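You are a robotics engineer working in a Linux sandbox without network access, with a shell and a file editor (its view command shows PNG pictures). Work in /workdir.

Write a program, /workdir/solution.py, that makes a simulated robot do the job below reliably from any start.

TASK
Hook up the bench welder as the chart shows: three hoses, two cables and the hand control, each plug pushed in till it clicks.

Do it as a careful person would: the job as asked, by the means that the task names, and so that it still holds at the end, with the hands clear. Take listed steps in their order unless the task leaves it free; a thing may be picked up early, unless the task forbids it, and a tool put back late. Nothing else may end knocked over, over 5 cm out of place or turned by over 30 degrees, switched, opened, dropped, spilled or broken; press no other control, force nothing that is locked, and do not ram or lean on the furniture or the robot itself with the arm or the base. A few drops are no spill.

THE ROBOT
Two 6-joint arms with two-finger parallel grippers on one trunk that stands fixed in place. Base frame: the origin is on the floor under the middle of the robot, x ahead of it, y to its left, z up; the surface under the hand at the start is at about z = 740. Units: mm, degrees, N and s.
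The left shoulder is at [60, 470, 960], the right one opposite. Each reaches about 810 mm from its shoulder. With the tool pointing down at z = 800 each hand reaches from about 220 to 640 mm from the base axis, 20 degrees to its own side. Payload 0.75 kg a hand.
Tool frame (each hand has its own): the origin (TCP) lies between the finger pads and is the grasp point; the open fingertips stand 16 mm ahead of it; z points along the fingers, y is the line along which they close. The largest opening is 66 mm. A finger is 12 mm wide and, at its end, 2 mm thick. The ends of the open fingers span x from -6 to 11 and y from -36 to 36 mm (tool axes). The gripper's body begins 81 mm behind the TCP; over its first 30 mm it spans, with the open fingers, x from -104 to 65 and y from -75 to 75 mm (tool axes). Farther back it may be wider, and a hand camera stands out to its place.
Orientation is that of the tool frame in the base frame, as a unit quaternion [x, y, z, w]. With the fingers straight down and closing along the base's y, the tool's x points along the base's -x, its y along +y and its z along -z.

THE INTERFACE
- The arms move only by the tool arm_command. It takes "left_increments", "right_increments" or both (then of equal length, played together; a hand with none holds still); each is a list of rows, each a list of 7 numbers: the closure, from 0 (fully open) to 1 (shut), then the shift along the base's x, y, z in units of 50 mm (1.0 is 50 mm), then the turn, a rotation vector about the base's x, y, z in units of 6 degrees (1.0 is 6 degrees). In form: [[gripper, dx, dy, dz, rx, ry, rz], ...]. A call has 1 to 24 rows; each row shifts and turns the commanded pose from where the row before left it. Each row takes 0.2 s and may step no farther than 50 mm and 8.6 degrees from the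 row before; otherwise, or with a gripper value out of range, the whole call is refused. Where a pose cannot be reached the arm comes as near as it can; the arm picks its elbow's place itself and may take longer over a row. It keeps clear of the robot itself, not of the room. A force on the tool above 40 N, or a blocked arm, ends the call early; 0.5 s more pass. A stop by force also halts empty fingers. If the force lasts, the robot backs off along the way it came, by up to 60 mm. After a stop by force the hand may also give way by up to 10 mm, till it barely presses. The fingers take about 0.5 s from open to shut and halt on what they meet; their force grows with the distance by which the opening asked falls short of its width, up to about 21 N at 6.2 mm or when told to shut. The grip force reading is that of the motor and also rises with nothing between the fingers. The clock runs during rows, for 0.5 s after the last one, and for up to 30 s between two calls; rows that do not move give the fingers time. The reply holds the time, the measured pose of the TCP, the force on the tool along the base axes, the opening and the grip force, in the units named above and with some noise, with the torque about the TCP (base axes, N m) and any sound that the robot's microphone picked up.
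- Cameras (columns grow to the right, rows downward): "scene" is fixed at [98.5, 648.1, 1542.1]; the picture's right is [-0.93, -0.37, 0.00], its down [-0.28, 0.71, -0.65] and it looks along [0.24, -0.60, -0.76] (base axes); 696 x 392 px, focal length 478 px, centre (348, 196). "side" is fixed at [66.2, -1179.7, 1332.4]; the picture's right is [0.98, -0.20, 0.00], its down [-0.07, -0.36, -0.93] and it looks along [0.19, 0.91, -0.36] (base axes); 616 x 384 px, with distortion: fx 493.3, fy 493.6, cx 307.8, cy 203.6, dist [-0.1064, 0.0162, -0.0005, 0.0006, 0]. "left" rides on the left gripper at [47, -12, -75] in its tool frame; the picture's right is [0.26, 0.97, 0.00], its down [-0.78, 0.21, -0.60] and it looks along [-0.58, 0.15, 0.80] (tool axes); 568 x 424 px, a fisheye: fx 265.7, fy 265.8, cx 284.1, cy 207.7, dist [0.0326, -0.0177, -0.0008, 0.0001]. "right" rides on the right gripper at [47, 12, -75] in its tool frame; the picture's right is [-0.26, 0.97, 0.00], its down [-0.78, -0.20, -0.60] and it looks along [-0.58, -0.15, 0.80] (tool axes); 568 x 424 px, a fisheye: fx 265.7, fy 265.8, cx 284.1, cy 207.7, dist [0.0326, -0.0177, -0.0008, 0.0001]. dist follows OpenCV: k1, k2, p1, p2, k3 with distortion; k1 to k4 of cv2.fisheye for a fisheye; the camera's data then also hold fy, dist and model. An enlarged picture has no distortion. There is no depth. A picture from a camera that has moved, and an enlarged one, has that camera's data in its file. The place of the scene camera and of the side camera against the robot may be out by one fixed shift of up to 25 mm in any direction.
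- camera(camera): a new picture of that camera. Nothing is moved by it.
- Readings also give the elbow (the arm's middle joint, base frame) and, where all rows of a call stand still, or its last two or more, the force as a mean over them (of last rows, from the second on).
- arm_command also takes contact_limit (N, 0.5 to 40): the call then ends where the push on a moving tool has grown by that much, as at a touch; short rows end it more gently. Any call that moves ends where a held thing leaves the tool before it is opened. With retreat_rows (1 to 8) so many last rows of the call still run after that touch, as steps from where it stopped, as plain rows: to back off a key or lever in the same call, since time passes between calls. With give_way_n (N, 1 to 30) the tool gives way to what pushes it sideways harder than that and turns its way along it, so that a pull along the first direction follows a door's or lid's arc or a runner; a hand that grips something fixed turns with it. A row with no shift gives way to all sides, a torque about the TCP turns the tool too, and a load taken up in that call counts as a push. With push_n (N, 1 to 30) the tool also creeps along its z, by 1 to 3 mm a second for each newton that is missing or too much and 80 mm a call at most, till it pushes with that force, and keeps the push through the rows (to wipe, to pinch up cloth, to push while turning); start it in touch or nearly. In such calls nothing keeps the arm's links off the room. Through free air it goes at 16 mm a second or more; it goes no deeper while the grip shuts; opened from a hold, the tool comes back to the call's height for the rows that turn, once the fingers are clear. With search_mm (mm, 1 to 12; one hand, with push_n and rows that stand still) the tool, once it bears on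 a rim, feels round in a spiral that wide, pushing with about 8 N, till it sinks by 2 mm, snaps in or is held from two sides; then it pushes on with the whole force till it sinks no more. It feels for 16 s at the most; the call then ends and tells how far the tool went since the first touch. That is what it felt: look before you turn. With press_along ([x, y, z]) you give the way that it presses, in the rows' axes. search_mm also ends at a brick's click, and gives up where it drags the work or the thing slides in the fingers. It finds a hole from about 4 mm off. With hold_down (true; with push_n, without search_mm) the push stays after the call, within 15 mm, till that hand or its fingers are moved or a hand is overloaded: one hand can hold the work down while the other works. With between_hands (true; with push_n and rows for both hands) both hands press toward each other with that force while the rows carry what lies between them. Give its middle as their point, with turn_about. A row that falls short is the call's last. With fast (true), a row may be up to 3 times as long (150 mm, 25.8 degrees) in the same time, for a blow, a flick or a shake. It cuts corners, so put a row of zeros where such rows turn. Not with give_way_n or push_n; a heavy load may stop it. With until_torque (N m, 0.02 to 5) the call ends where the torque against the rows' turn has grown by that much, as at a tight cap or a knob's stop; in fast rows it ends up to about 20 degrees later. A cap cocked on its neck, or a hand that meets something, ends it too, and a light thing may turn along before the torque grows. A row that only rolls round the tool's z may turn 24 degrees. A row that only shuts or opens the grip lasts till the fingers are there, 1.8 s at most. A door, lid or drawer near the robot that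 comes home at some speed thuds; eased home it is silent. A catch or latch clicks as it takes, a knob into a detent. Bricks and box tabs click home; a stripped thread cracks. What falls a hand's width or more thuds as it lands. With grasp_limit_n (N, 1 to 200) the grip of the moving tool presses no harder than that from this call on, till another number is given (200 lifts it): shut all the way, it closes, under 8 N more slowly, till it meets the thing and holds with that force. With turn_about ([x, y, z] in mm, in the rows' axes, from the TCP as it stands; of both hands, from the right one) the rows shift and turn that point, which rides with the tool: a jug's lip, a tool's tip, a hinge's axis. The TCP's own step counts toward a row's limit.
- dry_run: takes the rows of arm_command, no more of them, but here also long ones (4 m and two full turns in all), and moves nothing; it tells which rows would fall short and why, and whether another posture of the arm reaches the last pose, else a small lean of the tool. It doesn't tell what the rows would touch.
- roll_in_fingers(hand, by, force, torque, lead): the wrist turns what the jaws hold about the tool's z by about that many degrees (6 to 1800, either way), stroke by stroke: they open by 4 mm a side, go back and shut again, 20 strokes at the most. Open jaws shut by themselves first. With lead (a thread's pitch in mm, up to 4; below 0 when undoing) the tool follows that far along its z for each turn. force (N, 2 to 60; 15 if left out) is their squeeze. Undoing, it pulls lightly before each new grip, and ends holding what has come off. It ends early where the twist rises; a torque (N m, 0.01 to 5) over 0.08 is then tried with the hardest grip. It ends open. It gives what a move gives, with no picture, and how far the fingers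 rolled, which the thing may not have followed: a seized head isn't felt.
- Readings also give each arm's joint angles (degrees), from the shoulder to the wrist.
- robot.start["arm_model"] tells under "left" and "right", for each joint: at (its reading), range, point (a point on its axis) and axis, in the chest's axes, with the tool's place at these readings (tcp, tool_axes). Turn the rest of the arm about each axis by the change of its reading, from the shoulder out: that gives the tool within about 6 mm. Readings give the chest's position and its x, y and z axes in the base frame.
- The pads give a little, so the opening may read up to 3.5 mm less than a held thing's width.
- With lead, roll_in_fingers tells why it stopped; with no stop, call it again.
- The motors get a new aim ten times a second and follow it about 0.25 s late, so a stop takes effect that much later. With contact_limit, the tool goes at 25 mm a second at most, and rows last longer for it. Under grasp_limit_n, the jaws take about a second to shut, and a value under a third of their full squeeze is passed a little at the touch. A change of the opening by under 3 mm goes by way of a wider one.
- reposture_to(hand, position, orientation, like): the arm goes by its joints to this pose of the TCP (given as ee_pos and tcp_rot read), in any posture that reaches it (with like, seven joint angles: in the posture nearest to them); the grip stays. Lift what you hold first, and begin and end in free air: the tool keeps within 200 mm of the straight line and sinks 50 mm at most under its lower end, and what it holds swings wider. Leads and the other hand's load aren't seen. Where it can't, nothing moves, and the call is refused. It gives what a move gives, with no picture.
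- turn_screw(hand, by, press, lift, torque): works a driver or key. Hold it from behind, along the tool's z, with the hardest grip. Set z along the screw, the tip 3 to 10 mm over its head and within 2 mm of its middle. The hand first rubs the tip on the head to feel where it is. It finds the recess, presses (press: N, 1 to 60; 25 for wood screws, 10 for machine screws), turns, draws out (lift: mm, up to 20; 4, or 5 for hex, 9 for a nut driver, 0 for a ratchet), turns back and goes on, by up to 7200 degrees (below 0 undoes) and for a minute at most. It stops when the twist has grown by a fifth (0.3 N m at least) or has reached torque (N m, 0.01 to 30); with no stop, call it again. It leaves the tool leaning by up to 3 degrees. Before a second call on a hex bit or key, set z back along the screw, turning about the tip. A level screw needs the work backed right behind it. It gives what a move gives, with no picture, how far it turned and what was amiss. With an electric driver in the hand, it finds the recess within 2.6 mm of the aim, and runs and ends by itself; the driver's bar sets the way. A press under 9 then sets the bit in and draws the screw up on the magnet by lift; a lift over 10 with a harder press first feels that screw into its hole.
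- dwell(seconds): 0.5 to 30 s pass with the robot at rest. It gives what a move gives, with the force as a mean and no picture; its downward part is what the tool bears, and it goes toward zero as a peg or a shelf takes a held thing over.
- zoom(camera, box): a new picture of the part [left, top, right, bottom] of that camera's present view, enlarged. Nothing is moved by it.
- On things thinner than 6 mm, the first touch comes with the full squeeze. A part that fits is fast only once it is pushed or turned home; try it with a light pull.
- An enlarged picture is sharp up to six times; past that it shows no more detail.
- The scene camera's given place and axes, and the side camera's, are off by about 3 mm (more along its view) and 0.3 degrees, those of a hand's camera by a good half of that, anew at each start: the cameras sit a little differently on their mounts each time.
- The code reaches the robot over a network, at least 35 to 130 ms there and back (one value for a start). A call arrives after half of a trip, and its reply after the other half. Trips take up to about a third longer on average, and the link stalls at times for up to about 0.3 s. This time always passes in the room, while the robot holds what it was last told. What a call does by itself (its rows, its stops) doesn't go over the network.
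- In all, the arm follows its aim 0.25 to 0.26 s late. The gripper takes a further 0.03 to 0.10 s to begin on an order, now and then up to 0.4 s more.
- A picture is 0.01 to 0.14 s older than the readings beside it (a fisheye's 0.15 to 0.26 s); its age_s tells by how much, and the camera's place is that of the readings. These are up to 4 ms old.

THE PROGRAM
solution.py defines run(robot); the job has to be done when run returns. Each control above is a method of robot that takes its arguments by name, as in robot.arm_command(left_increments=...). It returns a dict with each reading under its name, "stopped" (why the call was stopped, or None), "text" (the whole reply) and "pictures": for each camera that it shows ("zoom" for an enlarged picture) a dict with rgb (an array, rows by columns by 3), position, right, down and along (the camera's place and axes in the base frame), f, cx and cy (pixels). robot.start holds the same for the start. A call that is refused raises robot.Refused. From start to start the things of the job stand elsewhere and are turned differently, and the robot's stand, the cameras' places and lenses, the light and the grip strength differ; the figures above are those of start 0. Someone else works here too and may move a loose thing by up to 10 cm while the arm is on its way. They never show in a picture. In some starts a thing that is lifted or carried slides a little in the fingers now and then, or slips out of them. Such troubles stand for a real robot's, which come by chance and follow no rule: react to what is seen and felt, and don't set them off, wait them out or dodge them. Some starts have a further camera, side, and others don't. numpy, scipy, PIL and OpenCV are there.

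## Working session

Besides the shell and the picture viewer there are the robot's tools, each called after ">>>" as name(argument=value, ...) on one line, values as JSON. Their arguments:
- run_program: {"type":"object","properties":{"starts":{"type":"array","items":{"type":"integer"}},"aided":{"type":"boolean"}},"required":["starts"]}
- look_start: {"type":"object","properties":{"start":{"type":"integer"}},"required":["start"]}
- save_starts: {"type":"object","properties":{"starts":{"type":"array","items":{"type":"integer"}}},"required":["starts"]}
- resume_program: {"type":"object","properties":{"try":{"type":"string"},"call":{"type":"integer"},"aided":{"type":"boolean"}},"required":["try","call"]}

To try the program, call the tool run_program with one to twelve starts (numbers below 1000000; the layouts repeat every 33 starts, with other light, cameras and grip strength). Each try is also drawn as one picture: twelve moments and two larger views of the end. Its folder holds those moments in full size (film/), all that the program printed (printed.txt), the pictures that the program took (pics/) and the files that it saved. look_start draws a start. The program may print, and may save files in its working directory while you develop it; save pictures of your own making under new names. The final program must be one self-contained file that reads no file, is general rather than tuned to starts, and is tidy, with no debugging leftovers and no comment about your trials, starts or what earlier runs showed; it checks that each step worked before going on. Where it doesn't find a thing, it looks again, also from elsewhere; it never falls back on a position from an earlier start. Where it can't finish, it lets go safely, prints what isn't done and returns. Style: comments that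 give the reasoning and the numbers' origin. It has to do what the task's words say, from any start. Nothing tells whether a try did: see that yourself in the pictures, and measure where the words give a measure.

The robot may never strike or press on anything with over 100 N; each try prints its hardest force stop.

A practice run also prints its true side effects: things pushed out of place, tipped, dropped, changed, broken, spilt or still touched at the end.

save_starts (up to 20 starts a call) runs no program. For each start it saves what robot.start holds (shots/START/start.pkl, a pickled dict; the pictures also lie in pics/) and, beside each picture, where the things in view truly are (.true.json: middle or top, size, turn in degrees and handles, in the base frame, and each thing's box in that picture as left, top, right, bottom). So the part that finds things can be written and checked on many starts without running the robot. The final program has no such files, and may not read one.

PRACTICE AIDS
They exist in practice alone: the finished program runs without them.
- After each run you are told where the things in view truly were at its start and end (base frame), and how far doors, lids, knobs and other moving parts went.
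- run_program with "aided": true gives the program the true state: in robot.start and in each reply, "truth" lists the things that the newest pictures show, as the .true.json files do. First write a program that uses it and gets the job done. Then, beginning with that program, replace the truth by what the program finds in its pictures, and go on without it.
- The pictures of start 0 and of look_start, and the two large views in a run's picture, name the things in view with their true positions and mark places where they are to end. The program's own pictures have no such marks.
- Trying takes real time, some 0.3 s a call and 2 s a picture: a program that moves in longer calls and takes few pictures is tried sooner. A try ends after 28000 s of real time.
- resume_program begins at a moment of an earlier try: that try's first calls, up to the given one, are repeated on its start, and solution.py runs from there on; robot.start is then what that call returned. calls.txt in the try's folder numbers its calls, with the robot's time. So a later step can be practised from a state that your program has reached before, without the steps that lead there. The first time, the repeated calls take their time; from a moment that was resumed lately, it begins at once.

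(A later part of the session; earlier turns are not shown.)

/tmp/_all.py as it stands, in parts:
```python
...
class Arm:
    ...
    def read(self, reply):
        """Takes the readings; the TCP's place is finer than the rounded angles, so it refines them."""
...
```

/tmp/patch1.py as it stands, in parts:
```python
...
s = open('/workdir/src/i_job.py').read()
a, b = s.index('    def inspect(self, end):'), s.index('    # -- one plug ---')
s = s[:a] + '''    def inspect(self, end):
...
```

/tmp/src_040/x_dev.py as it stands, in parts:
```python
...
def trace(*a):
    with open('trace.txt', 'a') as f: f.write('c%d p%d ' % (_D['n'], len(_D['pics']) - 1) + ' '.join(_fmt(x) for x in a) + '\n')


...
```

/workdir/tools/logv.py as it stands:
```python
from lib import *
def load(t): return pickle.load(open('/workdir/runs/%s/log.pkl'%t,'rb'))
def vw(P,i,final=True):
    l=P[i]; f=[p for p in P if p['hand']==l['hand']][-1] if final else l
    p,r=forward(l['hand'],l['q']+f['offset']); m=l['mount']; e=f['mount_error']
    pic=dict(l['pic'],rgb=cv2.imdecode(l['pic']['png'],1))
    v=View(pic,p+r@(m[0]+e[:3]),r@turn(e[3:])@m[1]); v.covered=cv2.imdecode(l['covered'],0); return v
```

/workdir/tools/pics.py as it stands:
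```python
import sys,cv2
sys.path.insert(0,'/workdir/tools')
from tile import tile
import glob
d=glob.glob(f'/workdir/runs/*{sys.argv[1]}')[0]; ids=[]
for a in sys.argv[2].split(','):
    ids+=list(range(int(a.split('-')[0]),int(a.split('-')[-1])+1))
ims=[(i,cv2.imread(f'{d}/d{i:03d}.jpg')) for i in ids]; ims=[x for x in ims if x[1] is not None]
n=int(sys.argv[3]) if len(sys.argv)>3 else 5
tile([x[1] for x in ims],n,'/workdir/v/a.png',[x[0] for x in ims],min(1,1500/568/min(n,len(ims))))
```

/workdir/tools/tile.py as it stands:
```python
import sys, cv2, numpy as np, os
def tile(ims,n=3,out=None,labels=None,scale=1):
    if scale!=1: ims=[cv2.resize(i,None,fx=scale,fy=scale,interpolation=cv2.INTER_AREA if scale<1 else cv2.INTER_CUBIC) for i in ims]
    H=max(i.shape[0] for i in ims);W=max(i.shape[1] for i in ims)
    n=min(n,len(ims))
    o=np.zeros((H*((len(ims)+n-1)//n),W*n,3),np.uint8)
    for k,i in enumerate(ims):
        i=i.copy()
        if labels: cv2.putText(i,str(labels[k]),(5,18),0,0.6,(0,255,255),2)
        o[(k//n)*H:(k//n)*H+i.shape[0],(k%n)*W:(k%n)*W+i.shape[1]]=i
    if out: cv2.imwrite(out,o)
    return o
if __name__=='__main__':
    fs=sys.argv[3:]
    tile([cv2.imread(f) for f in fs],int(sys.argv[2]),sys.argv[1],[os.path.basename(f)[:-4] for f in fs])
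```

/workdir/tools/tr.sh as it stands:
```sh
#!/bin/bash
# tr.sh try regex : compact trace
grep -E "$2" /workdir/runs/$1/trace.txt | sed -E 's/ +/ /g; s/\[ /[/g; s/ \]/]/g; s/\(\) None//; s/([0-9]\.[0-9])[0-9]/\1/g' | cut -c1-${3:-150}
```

>>> run_program(starts=[410,443,476,509,542,336,435,453])

```text
start 410: the program ran to its end; ended at 2619 s after 756 calls; force stops 0; side effects: none; picture: runs/043_start410/film.png
truly, at the start (base frame, mm): blue hose middle [345.0, 208.0, 746.0]; blue plug middle [431.0, 267.0, 748.0], turned -93.0 degrees; blue plug middle [419.0, 141.0, 748.0], turned -91.0 degrees; red hose middle [358.0, 208.0, 744.0]; red plug middle [471.0, 339.0, 748.0], turned -85.0 degrees; red plug middle [484.0, 89.0, 748.0], turned -89.0 degrees; green hose middle [285.0, -37.0, 747.0]; green plug middle [376.0, -7.0, 748.0], turned -108.0 degrees; green plug middle [342.0, -113.0, 747.0], turned -107.0 degrees; black cable middle [330.0, -72.0, 747.0]; black plug middle [455.0, 34.0, 751.0], turned -95.0 degrees; black plug middle [438.0, -197.0, 751.0], turned -95.0 degrees; yellow cable middle [339.0, -355.0, 745.0]; yellow plug middle [441.0, -322.0, 751.0], turned -112.0 degrees; yellow plug middle [389.0, -450.0, 751.0], turned -112.0 degrees; grey lead middle [319.0, -266.0, 745.0]
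truly, at the end (base frame, mm): blue hose middle [427.0, 230.0, 790.0]; blue plug middle [507.0, 295.0, 795.0], turned -90.0 degrees; blue plug middle [506.0, 165.0, 795.0], turned -90.0 degrees; red hose middle [392.0, 232.0, 774.0]; red plug middle [508.0, 357.0, 795.0], turned -90.0 degrees; red plug middle [507.0, 105.0, 795.0], turned -91.0 degrees; green hose middle [431.0, -73.0, 787.0]; green plug middle [507.0, -16.0, 795.0], turned -89.0 degrees; green plug middle [508.0, -128.0, 794.0], turned -89.0 degrees; black cable middle [451.0, -114.0, 768.0]; black plug middle [492.0, 28.0, 753.0], turned -50.0 degrees; black plug middle [509.0, -51.0, 751.0], turned 10.0 degrees; yellow cable middle [421.0, -370.0, 788.0]; yellow plug middle [503.0, -302.0, 795.0], turned -90.0 degrees; yellow plug middle [503.0, -440.0, 795.0], turned -90.0 degrees; grey lead middle [385.0, -274.0, 768.0]
Not done: the black plug is not in the torch block's POWER socket: the hand came down on something.
Not done: the black plug is not in the welder's MINUS socket: the plug was not found.

start 443: the program ran to its end; ended at 770 s after 425 calls; force stops 0; side effects: none; picture: runs/043_start443/film.png
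truly, at the start (base frame, mm): blue hose middle [345.0, 208.0, 746.0]; blue plug middle [431.0, 267.0, 748.0], turned -93.0 degrees; blue plug middle [419.0, 141.0, 748.0], turned -91.0 degrees; red hose middle [358.0, 208.0, 744.0]; red plug middle [470.0, 339.0, 748.0], turned -85.0 degrees; red plug middle [484.0, 89.0, 748.0], turned -89.0 degrees; green hose middle [285.0, -37.0, 747.0]; green plug middle [376.0, -7.0, 748.0], turned -108.0 degrees; green plug middle [342.0, -113.0, 747.0], turned -107.0 degrees; black cable middle [330.0, -72.0, 747.0]; black plug middle [455.0, 34.0, 751.0], turned -95.0 degrees; black plug middle [438.0, -197.0, 751.0], turned -95.0 degrees; yellow cable middle [339.0, -355.0, 745.0]; yellow plug middle [441.0, -322.0, 751.0], turned -112.0 degrees; yellow plug middle [389.0, -450.0, 751.0], turned -112.0 degrees; grey lead middle [319.0, -266.0, 745.0]
truly, at the end (base frame, mm): blue hose middle [427.0, 230.0, 791.0]; blue plug middle [507.0, 295.0, 795.0], turned -90.0 degrees; blue plug middle [507.0, 165.0, 795.0], turned -90.0 degrees; red hose middle [392.0, 232.0, 773.0]; red plug middle [507.0, 357.0, 795.0], turned -90.0 degrees; red plug middle [507.0, 105.0, 795.0], turned -90.0 degrees; green hose middle [431.0, -67.0, 790.0]; green plug middle [508.0, -15.0, 795.0], turned -90.0 degrees; green plug middle [508.0, -128.0, 795.0], turned -91.0 degrees; black cable middle [400.0, -95.0, 791.0]; black plug middle [503.0, 45.0, 795.0], turned -89.0 degrees; black plug middle [503.0, -187.0, 795.0], turned -88.0 degrees; yellow cable middle [421.0, -372.0, 788.0]; yellow plug middle [503.0, -302.0, 795.0], turned -90.0 degrees; yellow plug middle [503.0, -440.0, 795.0], turned -90.0 degrees; grey lead middle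 [384.0, -274.0, 768.0]
All eleven plugs have clicked and are still in.

start 476: the program ran to its end; ended at 1989 s after 696 calls; force stops 1, the hardest at 40 N; side effects: none; picture: runs/043_start476/film.png
truly, at the start (base frame, mm): blue hose middle [345.0, 208.0, 746.0]; blue plug middle [431.0, 267.0, 748.0], turned -93.0 degrees; blue plug middle [419.0, 141.0, 748.0], turned -91.0 degrees; red hose middle [358.0, 208.0, 744.0]; red plug middle [471.0, 339.0, 748.0], turned -85.0 degrees; red plug middle [484.0, 89.0, 748.0], turned -89.0 degrees; green hose middle [285.0, -37.0, 747.0]; green plug middle [376.0, -7.0, 748.0], turned -108.0 degrees; green plug middle [342.0, -113.0, 747.0], turned -107.0 degrees; black cable middle [330.0, -72.0, 747.0]; black plug middle [455.0, 34.0, 751.0], turned -95.0 degrees; black plug middle [438.0, -197.0, 751.0], turned -95.0 degrees; yellow cable middle [339.0, -355.0, 745.0]; yellow plug middle [441.0, -322.0, 751.0], turned -112.0 degrees; yellow plug middle [389.0, -450.0, 751.0], turned -112.0 degrees; grey lead middle [319.0, -266.0, 745.0]
truly, at the end (base frame, mm): blue hose middle [427.0, 231.0, 791.0]; blue plug middle [507.0, 295.0, 795.0], turned -90.0 degrees; blue plug middle [507.0, 165.0, 795.0], turned -91.0 degrees; red hose middle [392.0, 231.0, 773.0]; red plug middle [508.0, 357.0, 795.0], turned -90.0 degrees; red plug middle [507.0, 105.0, 795.0], turned -90.0 degrees; green hose middle [431.0, -68.0, 788.0]; green plug middle [508.0, -15.0, 795.0], turned -92.0 degrees; green plug middle [508.0, -128.0, 795.0], turned -90.0 degrees; black cable middle [379.0, -108.0, 788.0]; black plug middle [492.0, 5.0, 758.0], turned -80.0 degrees; black plug middle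 [503.0, -186.0, 795.0], turned -90.0 degrees; yellow cable middle [420.0, -370.0, 789.0]; yellow plug middle [503.0, -302.0, 795.0], turned -90.0 degrees; yellow plug middle [502.0, -440.0, 795.0], turned -90.0 degrees; grey lead middle [385.0, -274.0, 768.0]
Not done: the black plug is not in the torch block's POWER socket: the plug was not found.

start 509: the program ran to its end; ended at 1895 s after 665 calls; force stops 0; side effects: none; picture: runs/043_start509/film.png
truly, at the start (base frame, mm): blue hose middle [345.0, 208.0, 746.0]; blue plug middle [431.0, 267.0, 748.0], turned -93.0 degrees; blue plug middle [419.0, 141.0, 748.0], turned -91.0 degrees; red hose middle [358.0, 208.0, 744.0]; red plug middle [470.0, 339.0, 748.0], turned -85.0 degrees; red plug middle [484.0, 89.0, 748.0], turned -89.0 degrees; green hose middle [285.0, -37.0, 747.0]; green plug middle [376.0, -7.0, 748.0], turned -108.0 degrees; green plug middle [342.0, -113.0, 747.0], turned -107.0 degrees; black cable middle [330.0, -72.0, 747.0]; black plug middle [455.0, 34.0, 751.0], turned -95.0 degrees; black plug middle [438.0, -197.0, 751.0], turned -95.0 degrees; yellow cable middle [339.0, -355.0, 745.0]; yellow plug middle [441.0, -322.0, 751.0], turned -112.0 degrees; yellow plug middle [389.0, -450.0, 751.0], turned -112.0 degrees; grey lead middle [319.0, -266.0, 745.0]
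truly, at the end (base frame, mm): blue hose middle [427.0, 230.0, 790.0]; blue plug middle [506.0, 295.0, 795.0], turned -90.0 degrees; blue plug middle [507.0, 165.0, 795.0], turned -90.0 degrees; red hose middle [391.0, 232.0, 774.0]; red plug middle [507.0, 357.0, 795.0], turned -90.0 degrees; red plug middle [506.0, 105.0, 795.0], turned -90.0 degrees; green hose middle [431.0, -69.0, 788.0]; green plug middle [508.0, -15.0, 794.0], turned -90.0 degrees; green plug middle [508.0, -128.0, 795.0], turned -90.0 degrees; black cable middle [378.0, -109.0, 788.0]; black plug middle [491.0, -2.0, 758.0], turned -83.0 degrees; black plug middle [503.0, -186.0, 795.0], turned -90.0 degrees; yellow cable middle [421.0, -370.0, 788.0]; yellow plug middle [504.0, -302.0, 795.0], turned -90.0 degrees; yellow plug middle [503.0, -440.0, 795.0], turned -90.0 degrees; grey lead middle [385.0, -274.0, 768.0]
Not done: the black plug is not in the torch block's POWER socket: the plug was not found.

start 542: the program ran to its end; ended at 706 s after 389 calls; force stops 0; side effects: none; picture: runs/043_start542/film.png
truly, at the start (base frame, mm): blue hose middle [345.0, 208.0, 746.0]; blue plug middle [431.0, 267.0, 748.0], turned -93.0 degrees; blue plug middle [419.0, 141.0, 748.0], turned -91.0 degrees; red hose middle [358.0, 208.0, 744.0]; red plug middle [470.0, 339.0, 748.0], turned -85.0 degrees; red plug middle [484.0, 89.0, 748.0], turned -89.0 degrees; green hose middle [285.0, -37.0, 747.0]; green plug middle [376.0, -7.0, 748.0], turned -108.0 degrees; green plug middle [342.0, -113.0, 747.0], turned -107.0 degrees; black cable middle [330.0, -72.0, 747.0]; black plug middle [455.0, 34.0, 751.0], turned -95.0 degrees; black plug middle [438.0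, -197.0, 751.0], turned -95.0 degrees; yellow cable middle [339.0, -355.0, 745.0]; yellow plug middle [441.0, -322.0, 751.0], turned -112.0 degrees; yellow plug middle [389.0, -450.0, 751.0], turned -112.0 degrees; grey lead middle [319.0, -266.0, 745.0]
truly, at the end (base frame, mm): blue hose middle [428.0, 230.0, 790.0]; blue plug middle [507.0, 295.0, 795.0], turned -90.0 degrees; blue plug middle [507.0, 165.0, 795.0], turned -90.0 degrees; red hose middle [391.0, 232.0, 774.0]; red plug middle [507.0, 357.0, 795.0], turned -90.0 degrees; red plug middle [506.0, 105.0, 795.0], turned -90.0 degrees; green hose middle [431.0, -67.0, 790.0]; green plug middle [508.0, -15.0, 795.0], turned -90.0 degrees; green plug middle [508.0, -127.0, 795.0], turned -91.0 degrees; black cable middle [399.0, -95.0, 790.0]; black plug middle [503.0, 45.0, 794.0], turned -89.0 degrees; black plug middle [502.0, -187.0, 795.0], turned -88.0 degrees; yellow cable middle [421.0, -370.0, 789.0]; yellow plug middle [503.0, -302.0, 795.0], turned -90.0 degrees; yellow plug middle [502.0, -440.0, 795.0], turned -90.0 degrees; grey lead middle [385.0, -275.0, 769.0]
All eleven plugs have clicked and are still in.

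start 336: the program ran to its end; ended at 772 s after 425 calls; force stops 0; side effects: none; picture: runs/043_start336/film.png
truly, at the start (base frame, mm): blue hose middle [281.0, 292.0, 744.0]; blue plug middle [338.0, 378.0, 748.0], turned -73.0 degrees; blue plug middle [377.0, 254.0, 748.0], turned -73.0 degrees; red hose middle [280.0, 326.0, 744.0]; red plug middle [386.0, 462.0, 748.0], turned -85.0 degrees; red plug middle [409.0, 211.0, 748.0], turned -85.0 degrees; green hose middle [338.0, 72.0, 744.0]; green plug middle [428.0, 104.0, 747.0], turned -106.0 degrees; green plug middle [397.0, -4.0, 747.0], turned -106.0 degrees; black cable middle [337.0, 55.0, 744.0]; black plug middle [457.0, 168.0, 751.0], turned -91.0 degrees; black plug middle [452.0, -63.0, 751.0], turned -91.0 degrees; yellow cable middle [300.0, -203.0, 747.0]; yellow plug middle [361.0, -112.0, 751.0], turned -88.0 degrees; yellow plug middle [366.0, -250.0, 751.0], turned -88.0 degrees; grey lead middle [329.0, -161.0, 745.0]
truly, at the end (base frame, mm): blue hose middle [468.0, 322.0, 793.0]; blue plug middle [582.0, 371.0, 795.0], turned -72.0 degrees; blue plug middle [507.0, 264.0, 795.0], turned -89.0 degrees; red hose middle [417.0, 314.0, 769.0]; red plug middle [562.0, 430.0, 795.0], turned -70.0 degrees; red plug middle [508.0, 205.0, 795.0], turned -90.0 degrees; green hose middle [433.0, 29.0, 790.0]; green plug middle [508.0, 85.0, 795.0], turned -90.0 degrees; green plug middle [513.0, -31.0, 795.0], turned -96.0 degrees; black cable middle [385.0, 34.0, 777.0]; black plug middle [503.0, 145.0, 795.0], turned -90.0 degrees; black plug middle [501.0, -88.0, 794.0], turned -96.0 degrees; yellow cable middle [432.0, -286.0, 788.0]; yellow plug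 middle [489.0, -203.0, 795.0], turned -96.0 degrees; yellow plug middle [503.0, -340.0, 795.0], turned -90.0 degrees; grey lead middle [377.0, -167.0, 768.0]
All eleven plugs have clicked and are still in.

start 435: the program ran to its end; ended at 813 s after 436 calls; force stops 0; side effects: none; picture: runs/043_start435/film.png
truly, at the start (base frame, mm): blue hose middle [281.0, 292.0, 744.0]; blue plug middle [338.0, 378.0, 748.0], turned -73.0 degrees; blue plug middle [377.0, 254.0, 748.0], turned -73.0 degrees; red hose middle [280.0, 326.0, 744.0]; red plug middle [386.0, 462.0, 748.0], turned -85.0 degrees; red plug middle [409.0, 211.0, 748.0], turned -85.0 degrees; green hose middle [338.0, 72.0, 744.0]; green plug middle [428.0, 104.0, 747.0], turned -106.0 degrees; green plug middle [397.0, -4.0, 747.0], turned -106.0 degrees; black cable middle [337.0, 56.0, 744.0]; black plug middle [457.0, 168.0, 751.0], turned -91.0 degrees; black plug middle [452.0, -63.0, 751.0], turned -91.0 degrees; yellow cable middle [300.0, -202.0, 747.0]; yellow plug middle [361.0, -112.0, 751.0], turned -88.0 degrees; yellow plug middle [366.0, -250.0, 751.0], turned -88.0 degrees; grey lead middle [329.0, -161.0, 745.0]
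truly, at the end (base frame, mm): blue hose middle [469.0, 322.0, 792.0]; blue plug middle [583.0, 371.0, 795.0], turned -70.0 degrees; blue plug middle [507.0, 265.0, 795.0], turned -89.0 degrees; red hose middle [416.0, 315.0, 767.0]; red plug middle [562.0, 430.0, 795.0], turned -70.0 degrees; red plug middle [506.0, 205.0, 794.0], turned -90.0 degrees; green hose middle [433.0, 30.0, 790.0]; green plug middle [508.0, 85.0, 795.0], turned -90.0 degrees; green plug middle [512.0, -31.0, 795.0], turned -96.0 degrees; black cable middle [386.0, 34.0, 777.0]; black plug middle [503.0, 145.0, 795.0], turned -91.0 degrees; black plug middle [502.0, -88.0, 794.0], turned -96.0 degrees; yellow cable middle [432.0, -286.0, 789.0]; yellow plug middle [489.0, -203.0, 795.0], turned -96.0 degrees; yellow plug middle [503.0, -340.0, 795.0], turned -90.0 degrees; grey lead middle [377.0, -166.0, 768.0]
All eleven plugs have clicked and are still in.

start 453: the program ran to its end; ended at 719 s after 418 calls; force stops 0; side effects: none; picture: runs/043_start453/film.png
truly, at the start (base frame, mm): blue hose middle [247.0, 229.0, 749.0]; blue plug middle [307.0, 304.0, 748.0], turned -79.0 degrees; blue plug middle [338.0, 213.0, 749.0], turned -58.0 degrees; red hose middle [263.0, 297.0, 744.0]; red plug middle [347.0, 450.0, 748.0], turned -73.0 degrees; red plug middle [408.0, 205.0, 748.0], turned -75.0 degrees; green hose middle [280.0, 88.0, 744.0]; green plug middle [368.0, 128.0, 747.0], turned -101.0 degrees; green plug middle [344.0, 17.0, 747.0], turned -102.0 degrees; black cable middle [288.0, -50.0, 746.0]; black plug middle [400.0, 78.0, 751.0], turned -81.0 degrees; black plug middle [410.0, -148.0, 751.0], turned -80.0 degrees; yellow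 cable middle [252.0, -316.0, 745.0]; yellow plug middle [310.0, -238.0, 751.0], turned -92.0 degrees; yellow plug middle [306.0, -376.0, 751.0], turned -91.0 degrees; grey lead middle [290.0, -214.0, 745.0]
truly, at the end (base frame, mm): blue hose middle [388.0, 275.0, 792.0]; blue plug middle [479.0, 342.0, 795.0], turned -76.0 degrees; blue plug middle [457.0, 215.0, 795.0], turned -90.0 degrees; red hose middle [343.0, 271.0, 769.0]; red plug middle [463.0, 402.0, 795.0], turned -76.0 degrees; red plug middle [457.0, 155.0, 794.0], turned -90.0 degrees; green hose middle [381.0, -22.0, 791.0]; green plug middle [458.0, 35.0, 795.0], turned -90.0 degrees; green plug middle [458.0, -78.0, 795.0], turned -90.0 degrees; black cable middle [336.0, -20.0, 778.0]; black plug middle [453.0, 95.0, 794.0], turned -90.0 degrees; black plug middle [453.0, -136.0, 794.0], turned -90.0 degrees; yellow cable middle [397.0, -330.0, 788.0]; yellow plug middle [453.0, -252.0, 795.0], turned -91.0 degrees; yellow plug middle [453.0, -390.0, 795.0], turned -90.0 degrees; grey lead middle [335.0, -220.0, 768.0]
All eleven plugs have clicked and are still in.
```

```bash
cd /workdir; for s in 410 443 476 509 542; do echo "== $s"; tools/tr.sh 043_start$s '===== (green|black)|SETBACK|OVER|lay down|close (green|black)|EVENT.*(pop|thud|stopped|force|left)' 110 | head -22; done
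```

```text
== 410
c150 p33 ===== green GAS try 0 [514.8 -21.1 795.]
c159 p36 close green [381.8 -16.5 745.9] -18.2 -5.6 support 0.7
c182 p39 ===== green GAS try 0 [513.4 -133.7 795.]
c191 p43 close green [331.3 -142.2 747.2] -70.0 -4.5 support 0.6
c199 p44 SETBACK the plug lies badly in the fingers
c201 p44 lay down [331.3 -142.2 747.2] [377.1 -62.7 747.3] [311.2 323.7 325.9]
c206 p44 ===== green GAS try 1 [513.4 -133.7 795.]
c211 p46 OVER black POWER [506.1 -42.9 748.0] -108.1 1.0
c214 p47 SETBACK the plug lies out of reach
c214 p47 ===== green GAS try 2 [513.4 -133.7 795.]
c222 p50 close green [436.7 -119.9 746.2] -11.1 0.5 support 0.7
c245 p53 ===== black POWER try 0 [515.5 38.9 795.]
c262 p59 close black [486.0 41.0 748.7] 44.4 -4.2 support 0.6
c264 p59 SETBACK the hand came down on something
c267 p59 ===== black MINUS try 0 [512.8 -191.7 795.]
c273 p61 SETBACK the plug lies out of reach
c273 p61 ===== black POWER try 1 [515.5 38.9 795.]
c291 p68 close black [499.3 42.9 748.2] 44.8 -0.8 support 0.6
c293 p68 SETBACK the hand came down on something
c296 p68 ===== black MINUS try 1 [512.8 -191.7 795.]
c311 p74 SETBACK the plug was not found
c311 p74 ===== black POWER try 2 [515.5 38.9 795.]
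== 443
c152 p33 ===== green GAS try 0 [513.9 -19.3 795.]
c161 p36 close green [379.5 -13.9 747.0] -18.5 -4.9 support 0.8
c186 p39 ===== green GAS try 0 [512.5 -132.0 795.]
c191 p41 close green [344.0 -145.2 747.0] -68.1 -0.3 support 0.6
c214 p44 ===== black POWER try 0 [514.5 40.6 795.]
c224 p47 close black [496.0 42.8 748.8] 8.9 -0.0 support 0.6
c247 p50 ===== black MINUS try 0 [511.9 -190.0 795.]
c253 p52 close black [492.9 -240.8 749.0] 5.8 -0.2 support 0.7
c290 p57 EVENT None stopped in row 1 (right hand): the held thing left the tool; the commanded pose is now the
c290 p57 SETBACK the arm was stopped
c337 p65 EVENT None stopped in row 1 (right hand): the held thing left the tool; the commanded pose is now the
c337 p65 SETBACK the arm was stopped
== 476
c159 p34 ===== green GAS try 0 [512.9 -19.5 795.]
c168 p37 close green [379.9 -15.2 745.7] -18.3 -5.4 support 0.7
c192 p40 ===== green GAS try 0 [511.6 -132.2 795.]
c197 p42 close green [335.7 -147.1 745.5] -69.0 -4.0 support 0.6
c205 p43 SETBACK the plug lies badly in the fingers
c207 p43 lay down [335.7 -147.1 745.5] [411.4 -67.8 747.3] [248.5 253.6 289.3]
c212 p43 ===== green GAS try 1 [511.6 -132.2 795.]
c220 p46 close green [358.1 -157.2 745.8] -65.3 -0.1 support 0.7
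c226 p46 SETBACK the fingers came down on something
c228 p46 lay down [358.1 -157.2 745.8] [403.7 -87.6 747.3] [302.8 304.2 307.8]
c233 p46 ===== green GAS try 2 [511.6 -132.2 795.]
c241 p49 close green [380.6 -133.5 746.3] -53.6 1.2 support 0.7
c264 p52 ===== black POWER try 0 [513.4 40.4 795.]
c273 p55 close black [498.2 27.0 747.1] 43.3 -18.1 support 0.7
c274 p55 SETBACK the hand came down on something
c277 p55 ===== black MINUS try 0 [511.1 -190.2 795.]
c285 p58 close black [488.2 -218.9 748.8] 18.1 0.1 support 0.7
c309 p61 ===== black POWER try 1 [513.4 40.4 795.]
c337 p73 SETBACK the plug was not found
c337 p73 ===== black POWER try 2 [513.4 40.4 795.]
c365 p85 SETBACK the plug was not found
c365 p85 ===== black POWER try 3 [513.4 40.4 795.]
== 509
c150 p33 ===== green GAS try 0 [514.0 -21.2 795.]
c159 p36 close green [381.5 -16.1 745.1] -17.9 -5.5 support 0.7
c183 p39 ===== green GAS try 0 [512.6 -133.9 795.]
c188 p41 close green [333.8 -143.3 746.6] -70.2 -3.6 support 0.6
c196 p42 SETBACK the plug lies badly in the fingers
c198 p42 lay down [333.8 -143.3 746.6] [379.7 -63.8 747.3] [255.1 270.6 277.6]
c203 p42 ===== green GAS try 1 [512.6 -133.9 795.]
c211 p45 close green [347.9 -127.1 746.2] -61.1 0.0 support 0.8
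c235 p48 ===== black POWER try 0 [514.8 38.7 795.]
c248 p53 SETBACK the plug was not found
c248 p53 ===== black MINUS try 0 [511.9 -191.9 795.]
c264 p59 close black [493.2 -221.6 749.0] 17.4 -0.0 support 0.7
c288 p62 ===== black POWER try 1 [514.8 38.7 795.]
c319 p75 close black [498.9 26.2 746.6] 46.4 -21.2 support 0.5
c321 p75 SETBACK the hand came down on something
c324 p75 ===== black POWER try 2 [514.8 38.7 795.]
c332 p78 SETBACK the plug lies out of reach
c332 p78 ===== black POWER try 3 [514.8 38.7 795.]
c340 p81 close black [498.4 19.5 746.5] 43.4 -20.6 support 0.4
c341 p81 SETBACK the hand came down on something
c466 p108 ===== black POWER try 4 [514.8 38.7 795.]
c493 p120 SETBACK the plug was not found
== 542
c150 p33 ===== green GAS try 0 [512.1 -21.6 795.]
c159 p36 close green [378.8 -15.4 746.4] -17.9 -5.4 support 0.8
c183 p39 ===== green GAS try 0 [510.7 -134.3 795.]
c192 p43 close green [336.7 -145.7 747.7] -69.8 -2.9 support 0.6
c216 p46 ===== black POWER try 0 [512.7 38.3 795.]
c226 p49 close black [494.3 41.5 748.7] 8.4 -0.2 support 0.7
c249 p52 ===== black MINUS try 0 [510.1 -192.3 795.]
c255 p54 close black [490.5 -242.6 749.3] 7.2 -0.4 support 0.7
```

```bash
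cd /workdir && cat > tools/t15.py <<'EOF'
import glob,re,numpy as np
num=r'-?\d+\.?\d*(?:e-?\d+)?'
rows=[]
for f in sorted(glob.glob('runs/03[3-9]_*/trace.txt')+glob.glob('runs/04*/trace.txt')):
    if '038_' in f: continue
    L=open(f).read().splitlines()
    for i,l in enumerate(L):
        if ' touch ' in l and i+1<len(L) and ' shut ' in L[i+1]:
            t=list(map(float,re.findall(num,l[l.index('['):]))); s=list(map(float,re.findall(num,L[i+1][L[i+1].index('['):])))
            c=L[i-1]; cv=list(map(float,re.findall(num,c[c.index('['):])))
            nxt=next((x for x in L[i+1:] if 'SETBACK' in x or 'snap' in x or 'lay down' in x),'')
            fit=next((x for x in L[i+1:i+4] if ' fits ' in x),'')
            fv=list(map(float,re.findall(num,fit[fit.index('['):]))) if fit else [np.nan]*14
            rows.append((t[2],f.split('/')[1],c.split()[1],c.split()[3],'z %.1f dip %.0f'%(cv[2],cv[4]),'shut z %.1f open %.1f'%(s[2],s[6]),'fit z %.1f pitch %.0f sup %.2f'%(fv[2],fv[5],fv[6]),' '.join(nxt.split()[2:9])[:34]))
z=np.array([r[0] for r in rows]); print(len(z),np.percentile(z,[1,10,50,90,95,98]))
for r in sorted(rows)[-42:]: print(*r)
print()
for r in rows:
    if r[0]<0.8 and ('badly' in r[-1] or 'came down' in r[-1] or 'hold' in r[-1]): print(*r)
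EOF
python3 tools/t15.py; python3 tools/pics.py 043_start410 42,43,44,46 4; cp v/a.png v/b1.png; python3 tools/pics.py 043_start476 42,43,46,49 4; cp v/a.png v/b2.png;  python3 tools/pics.py 043_start542 43,44,48,49 4; python3 -c "
import cv2,numpy as np
cv2.imwrite('v/a.png',np.vstack([cv2.imread('v/%s.png'%n) for n in ('b1','b2','a')]))"
```

```text
1168 [-2.8266 -1.86   -0.86    0.3     0.69    2.1628]
1.06 041_start357 p60 yellow z 752.3 dip 0 shut z 1.1 open 20.5 fit z -10.3 pitch -0 sup 0.63 EVENT snap None
1.1 034_start62 p65 grey z 749.2 dip 0 shut z 2.2 open 16.6 fit z -12.4 pitch -1 sup 0.65 EVENT snap None
1.13 033_start10 p29 red z 745.1 dip 1 shut z 1.8 open 14.4 fit z -11.2 pitch -1 sup 0.74 EVENT snap None
1.18 034_start62 p55 yellow z 751.0 dip 0 shut z 1.4 open 20.8 fit z -10.2 pitch -0 sup 0.74 EVENT snap None
1.19 042_start409 p18 blue z 747.9 dip -0 shut z 0.6 open 14.4 fit z -13.5 pitch 0 sup 0.73 EVENT snap None
1.2 041_start357 p65 grey z 750.5 dip 0 shut z 1.2 open 16.4 fit z -13.7 pitch -4 sup 0.57 EVENT snap None
1.28 042_start409 p50 green z 745.3 dip 0 shut z 2.2 open 13.4 fit z -13.7 pitch -1 sup 0.72 EVENT snap None
1.29 036_start220 p65 black z 750.0 dip 1 shut z 1.7 open 20.7 fit z -8.7 pitch -0 sup 0.60 EVENT snap None
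1.3 040_start340 p35 green z 744.6 dip 0 shut z 1.6 open 13.8 fit z -11.8 pitch -0 sup 0.73 EVENT snap None
1.35 035_start105 p82 green z 745.3 dip 1 shut z 2.9 open 13.7 fit z -11.9 pitch -0 sup 0.72 EVENT snap None
1.39 035_start113 p47 black z 748.4 dip 0 shut z 1.2 open 21.2 fit z -13.1 pitch -1 sup 0.43 EVENT snap None
1.41 042_start451 p75 black z 750.2 dip -0 shut z 1.7 open 20.4 fit z -10.5 pitch 0 sup 0.68 EVENT snap None
1.48 042_start409 p27 red z 745.0 dip 2 shut z 2.2 open 14.7 fit z -11.9 pitch -2 sup 0.77 EVENT snap None
1.59 041_start357 p50 black z 753.1 dip 0 shut z 0.7 open 20.5 fit z -10.7 pitch -0 sup 0.71 EVENT snap None
1.69 033_start18 p57 green z 746.6 dip -0 shut z 4.2 open 13.2 fit z -17.5 pitch -0 sup 0.76 EVENT snap None
1.73 041_start357 p55 yellow z 751.4 dip -0 shut z 2.1 open 20.6 fit z -9.7 pitch 0 sup 0.69 EVENT snap None
2.1 035_start105 p74 green z 744.8 dip 2 shut z 2.5 open 13.6 fit z -11.4 pitch -0 sup 0.75 SETBACK the plug lies badly in the
2.11 039_start385 p91 grey z 747.5 dip 2 shut z 2.4 open 16.5 fit z -10.8 pitch -0 sup 0.61 EVENT snap None
2.19 040_start334 p30 red z 747.6 dip 0 shut z 3.0 open 14.2 fit z -13.7 pitch -0 sup 0.72 EVENT snap None
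2.27 035_start105 p64 green z 744.8 dip 2 shut z 2.5 open 13.7 fit z -12.9 pitch 0 sup 0.57 SETBACK the plug lies badly in the
2.41 034_start27 p30 red z 746.3 dip 0 shut z 1.9 open 14.5 fit z -12.8 pitch 0 sup 0.72 EVENT snap None
2.41 034_start62 p50 black z 750.4 dip 1 shut z 2.6 open 20.2 fit z -10.9 pitch -1 sup 0.73 EVENT snap None
2.43 043_start542 p43 green z 747.8 dip -3 shut z 3.7 open 13.4 fit z -16.2 pitch 5 sup 0.74 EVENT snap None
2.46 039_start343 p39 green z 745.5 dip -1 shut z 2.6 open 13.3 fit z -15.3 pitch -2 sup 0.70 EVENT snap None
2.7 040_start339 p67 grey z 748.0 dip 0 shut z 3.3 open 16.8 fit z -17.2 pitch -6 sup 0.59 SETBACK the pin does not find the
2.85 040_start336 p38 red z 747.5 dip 0 shut z 3.1 open 15.0 fit z -15.3 pitch -1 sup 0.72 EVENT snap None
2.86 043_start509 p41 green z 746.7 dip -4 shut z 4.0 open 13.4 fit z -12.1 pitch 14 sup 0.77 SETBACK the plug lies badly in the
3.09 037_start303 p35 red z 748.1 dip -0 shut z 4.1 open 14.5 fit z -16.8 pitch 1 sup 0.62 EVENT snap None
3.23 042_start409 p43 black z 750.0 dip -2 shut z 3.6 open 20.4 fit z nan pitch nan sup nan lay down [458.46 112.55 749.95] [3
3.43 042_start410 p43 green z 747.0 dip -4 shut z 3.7 open 13.3 fit z -13.9 pitch 10 sup 0.70 SETBACK the plug lies badly in the
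3.44 043_start443 p41 green z 747.1 dip -0 shut z 4.0 open 13.4 fit z -16.0 pitch 3 sup 0.73 EVENT snap None
3.46 034_start80 p41 green z 746.3 dip -2 shut z 4.5 open 13.1 fit z -17.9 pitch 2 sup 0.76 EVENT snap None
3.53 039_start344 p43 green z 746.6 dip -1 shut z 4.4 open 12.9 fit z -17.5 pitch 1 sup 0.78 EVENT snap None
3.63 041_start339 p73 grey z 748.2 dip 0 shut z 4.1 open 16.6 fit z -15.0 pitch -0 sup 0.63 EVENT snap None
4.27 043_start435 p39 red z 748.0 dip -0 shut z 5.6 open 14.4 fit z nan pitch nan sup nan SETBACK the fingers came down on s
4.31 043_start476 p42 green z 745.5 dip -4 shut z 4.8 open 13.2 fit z -14.3 pitch 9 sup 0.61 SETBACK the plug lies badly in the
4.72 035_start113 p41 green z 746.1 dip -3 shut z 4.9 open 13.4 fit z -14.9 pitch 8 sup 0.79 EVENT snap None
4.75 043_start336 p24 blue z 748.0 dip -1 shut z 5.1 open 14.5 fit z -18.3 pitch -1 sup 0.47 SETBACK the arm was stopped
5.15 043_start476 p46 green z 745.8 dip -0 shut z 5.7 open 13.2 fit z nan pitch nan sup nan SETBACK the fingers came down on s
5.24 040_start369 p39 red z 748.2 dip -0 shut z 6.4 open 14.6 fit z nan pitch nan sup nan SETBACK the fingers came down on s
5.35 042_start402 p35 red z 748.4 dip 0 shut z 6.8 open 14.6 fit z nan pitch nan sup nan SETBACK the fingers came down on s
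6.66 040_start336 p24 blue z 747.9 dip -1 shut z 7.8 open 13.1 fit z nan pitch nan sup nan SETBACK the fingers came down on s

-2.0 033_start18 p53 green z 745.7 dip -15 shut z -2.2 open 13.3 fit z -17.2 pitch -17 sup 0.66 SETBACK the plug lies badly in the
-1.76 034_start30 p62 green z 749.0 dip -16 shut z -1.9 open 13.4 fit z -17.1 pitch -19 sup 0.53 SETBACK the plug lies badly in the
-1.94 034_start32 p65 grey z 748.3 dip 0 shut z -1.7 open 16.8 fit z -10.9 pitch -10 sup 0.22 SETBACK the plug lies badly in the
0.63 035_start105 p55 green z 745.3 dip 0 shut z 0.9 open 13.8 fit z -11.2 pitch -0 sup 0.72 SETBACK the plug lies badly in the
-0.41 035_start121 p48 red z 749.3 dip -16 shut z 0.5 open 13.9 fit z -16.9 pitch -13 sup 0.77 SETBACK the plug lies badly in the
0.02 037_start144 p37 red z 747.7 dip -0 shut z -0.9 open 21.2 fit z nan pitch nan sup nan SETBACK the fingers do not hold th
-1.34 043_start410 p43 green z 747.3 dip -5 shut z -0.6 open 13.5 fit z -13.7 pitch -1 sup 0.33 SETBACK the plug lies badly in the
```

View /workdir/v/a.png

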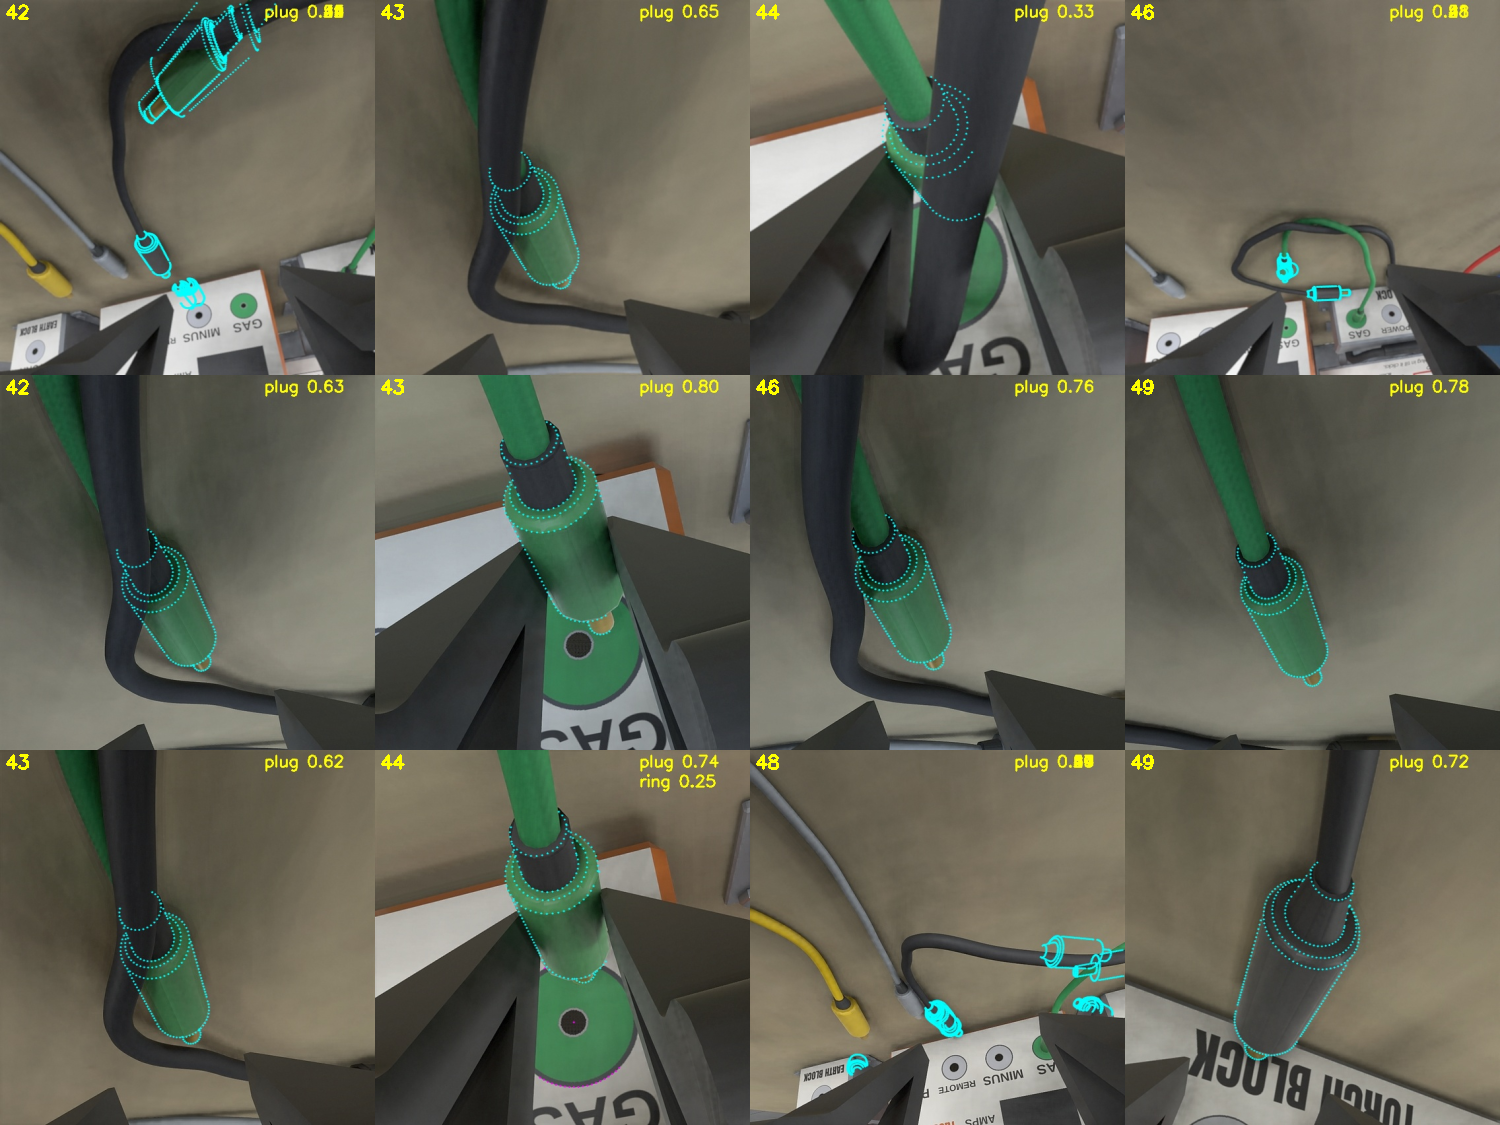

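```bash
cd /workdir && cat build.sh; ls tools; cat tools/t13.py | head -40; cat tools/lib.py 2>/dev/null | head -60; cat xlib.py | head -30
```

```text
#!/bin/bash
cd /workdir
if [ "$1" = final ]; then cat src/[a-w]_*.py | grep -v '#DEV' > solution.py; else cat src/[a-x]_*.py > solution.py; fi
python3 -m py_compile solution.py && wc -l solution.py
ba0.py
ba1.py
calls.py
chart.py
closeups.py
crop.py
data.py
kin.py
kin2.py
lib.py
logv.py
mkexp.py
mont.py
pics.py
prof.py
rings0.py
showlog.py
stiff.py
stiff2.py
t1.py
t10.py
t11.py
t12.py
t13.py
t14.py
t15.py
t2.py
t3.py
t4.py
t5.py
t6.py
t7.py
t8.py
t9.py
t_ring.py
tau.py
tau2.py
tile.py
tr.sh
x_exp.py
from logv import *
import lib,sys,collections,time
def alter(v,mode):
    rgb=v.rgb/255; rng=np.random.default_rng(1)
    if mode=='bright': rgb=rgb*1.3
    if mode=='dark': rgb=rgb*0.55+rng.normal(0,0.012,rgb.shape)
    if mode=='blur': rgb=cv2.GaussianBlur(rgb,(0,0),1.0)
    if mode=='brightblur': rgb=cv2.GaussianBlur(np.clip(rgb*1.3,0,1),(0,0),0.8)
    if mode=='cast': rgb=rgb*[1.1,1,0.85]
    if mode=='cast2': rgb=rgb*[0.87,1,1.12]
    w=View(dict(rgb=(255*rgb).clip(0,255).round(),f=v.f,cx=v.centre[0]+.5,cy=v.centre[1]+.5),v.place,v.axes); w.covered=v.covered; return w
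def sockets(t):
    line=[l for l in open('/workdir/runs/%s/trace.txt'%t) if 'bench' in l][-1]
    poses=re.findall(r'\[(.*?)\]|None',line.split('bench')[1])[:4]; out=[]
    for (n,row),p in zip(UNITS.items(),poses):
        u=Unit(n,*row); u.pose=np.array(p.split(),float) if p else {'w':np.array([583.,405,20]),'e':np.array([526.,-390,0])}[n[0]]; out+=u.sockets
    return out
if __name__=='__main__':
  for t in sys.argv[2:]:
    P,C=load(t); S=sockets(t)
    for mode in sys.argv[1].split(','):
        cnt=collections.Counter(); bad=[]
        for i in range(12):
            v=alter(vw(P,i),mode)
            for r in find_rings(v):
                p=v.place+v.axes@r.middle
                if abs(p[2]-795)>45: continue
                s=min(S,key=lambda s:np.linalg.norm((s.place-p)*[.5,1,1]))
                if np.linalg.norm((s.place-p)*[.5,1,1])<28 and s.kind==r.kind: cnt[s]+=1
                else: bad.append((i,r.kind,s.label))
        print(t,mode.ljust(10),[cnt[s] for s in S],sum(cnt.values()),bad,flush=True)
import sys,glob,pickle,re
_src=''.join(open(f).read() for f in sorted(glob.glob('/workdir/src/[a-w]_*.py')))
exec(compile(_src,'/tmp/_all.py','exec')); open('/tmp/_all.py','w').write(_src)
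np.set_printoptions(precision=2,suppress=True,linewidth=220)
from tile import tile
def u8(v): return np.ascontiguousarray(v.rgb[...,::-1].clip(0,255).astype(np.uint8))
def dots(im,px,col=(0,255,255),r=1):
    for p in px.reshape(-1,2):
        if np.abs(p).max()<5000: cv2.circle(im,(int(p[0]*8),int(p[1]*8)),int(8*r),col,-1,cv2.LINE_AA,3)
    return im
def scat(x,y,label='',size=300):
    im=np.full((size,size,3),255,np.uint8); lo=np.array([min(x.min(),0),min(y.min(),0)]); hi=np.array([max(x.max(),0),max(y.max(),0)])
    f=lambda a,b:(int(10+(a-lo[0])/(hi[0]-lo[0])*(size-20)),int(size-10-(b-lo[1])/(hi[1]-lo[1])*(size-20)))
    cv2.line(im,f(0,lo[1]),f(0,hi[1]),(200,200,200)); cv2.line(im,f(lo[0],0),f(hi[0],0),(200,200,200))
    for a,b in zip(x,y): cv2.circle(im,f(a,b),1,(200,0,0),-1)
    cv2.putText(im,f'{label} x {lo[0]:.1f}..{hi[0]:.1f} y {lo[1]:.1f}..{hi[1]:.1f}',(3,12),0,.42,(0,0,0)); return im
import numpy as np, pickle, time
from scipy.spatial.transform import Rotation as Rot
np.set_printoptions(precision=2,suppress=True,linewidth=200)
def R_of(yaw,pitch,roll=0):
    R0=np.array([[-1,0,0],[0,1,0],[0,0,-1.]])
    return Rot.from_euler('z',yaw,degrees=True).as_matrix()@Rot.from_euler('x',roll,degrees=True).as_matrix()@Rot.from_euler('y',-pitch,degrees=True).as_matrix()@R0
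class X:
    def __init__(s,robot):
        s.robot=robot; st=robot.start; s.last=st
        s.cmd={h:(np.array(st[h+'_ee_pos']),Rot.from_quat(st[h+'_tcp_rot']).as_matrix()) for h in('left','right')} if 'left_ee_pos' in st else {}
        s.log=[('start',st)]; s.g={'left':0,'right':0}
    def pose(s,h):
        return np.array(s.last[h+'_ee_pos']),Rot.from_quat(s.last[h+'_tcp_rot']).as_matrix()
    def rows(s,h,rows,tag='',**kw):
        r=s.robot.arm_command(**{h+'_increments':[list(map(float,x)) for x in rows]},**kw)
        s.last=r; s.log.append((tag,r))
        p,R=s.pose(h)
        if r['stopped'] or 'commanded pose is now' in r['text']: s.cmd[h]=(p,R)
        print(tag,h,'t',r['t'],'p',p,'err',p-s.cmd[h][0],'rerr',Rot.from_matrix(R@s.cmd[h][1].T).as_rotvec(degrees=True),'F',np.array(r.get(h+'_mean force',r[h+'_contact_force'])),'q',np.array(r[h+'_joint angles']),'op',r[h+'_opening'],r[h+'_finger_force'],r['stopped'],{k:v for k,v in r.items() if not k.startswith(('left','right','chest')) and k not in('t','text','pictures','truth','stopped') and not k.startswith('stop')})
        return r
    def go(s,h,p,R=None,g=None,step=25,still=2,tag='',**kw):
        p0,R0=s.cmd[h]; p=np.array(p,float)
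        if R is None: R=R0
        if g is not None: s.g[h]=g
        g=s.g[h]
        rv=Rot.from_matrix(R@R0.T).as_rotvec(degrees=True)
        n=int(max(1,np.ceil(np.linalg.norm(p-p0)/step),np.ceil(np.linalg.norm(rv)/6)))
        rows=[[g,*((p-p0)/n/50),*(rv/n/6)]]*n+[[g,0,0,0,0,0,0]]*still
        s.cmd[h]=(p,R)
        while len(rows)>24:
```

```bash
cd /workdir && cat tools/logv.py; cat tools/tile.py; cat > tools/t16.py <<'EOF'
from logv import *
import glob,sys
num=r'-?\d+\.?\d*(?:e-?\d+)?'
out=[]
for f in sorted(glob.glob('/workdir/runs/03[3-79]_*/trace.txt')+glob.glob('/workdir/runs/04*/trace.txt')):
    t=f.split('/')[-2]; L=open(f).read().splitlines(); P=None
    for i,l in enumerate(L):
        if ' close ' in l:
            if P is None: P,C=load(t)
            k=int(l.split()[1][1:]); col=l.split()[3]
            fit=P[k]['fits'][-1]; front,axis=fit[4],fit[5]
            tz=np.nan
            if i+1<len(L) and ' touch ' in L[i+1]: tz=float(re.findall(num,L[i+1][L[i+1].index('['):])[2])
            nxt=next((x for x in L[i+1:] if 'SETBACK' in x or 'snap' in x or 'lay down' in x),'')
            out.append(dict(t=t,k=k,col=col,front=front,axis=axis,tz=tz,nxt=' '.join(nxt.split()[2:9])[:34],p={a:P[k][a] for a in P[k] if a not in('truth',)},sup=fit[6]))
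pickle.dump(out,open('/tmp/closes.pkl','wb')); print(len(out))
EOF
cd tools && python3 t16.py
```

```text
from lib import *
def load(t): return pickle.load(open('/workdir/runs/%s/log.pkl'%t,'rb'))
def vw(P,i,final=True):
    l=P[i]; f=[p for p in P if p['hand']==l['hand']][-1] if final else l
    p,r=forward(l['hand'],l['q']+f['offset']); m=l['mount']; e=f['mount_error']
    pic=dict(l['pic'],rgb=cv2.imdecode(l['pic']['png'],1))
    v=View(pic,p+r@(m[0]+e[:3]),r@turn(e[3:])@m[1]); v.covered=cv2.imdecode(l['covered'],0); return v
import sys, cv2, numpy as np, os
def tile(ims,n=3,out=None,labels=None,scale=1):
    if scale!=1: ims=[cv2.resize(i,None,fx=scale,fy=scale,interpolation=cv2.INTER_AREA if scale<1 else cv2.INTER_CUBIC) for i in ims]
    H=max(i.shape[0] for i in ims);W=max(i.shape[1] for i in ims)
    n=min(n,len(ims))
    o=np.zeros((H*((len(ims)+n-1)//n),W*n,3),np.uint8)
    for k,i in enumerate(ims):
        i=i.copy()
        if labels: cv2.putText(i,str(labels[k]),(5,18),0,0.6,(0,255,255),2)
        o[(k//n)*H:(k//n)*H+i.shape[0],(k%n)*W:(k%n)*W+i.shape[1]]=i
    if out: cv2.imwrite(out,o)
    return o
if __name__=='__main__':
    fs=sys.argv[3:]
    tile([cv2.imread(f) for f in fs],int(sys.argv[2]),sys.argv[1],[os.path.basename(f)[:-4] for f in fs])
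1203
```

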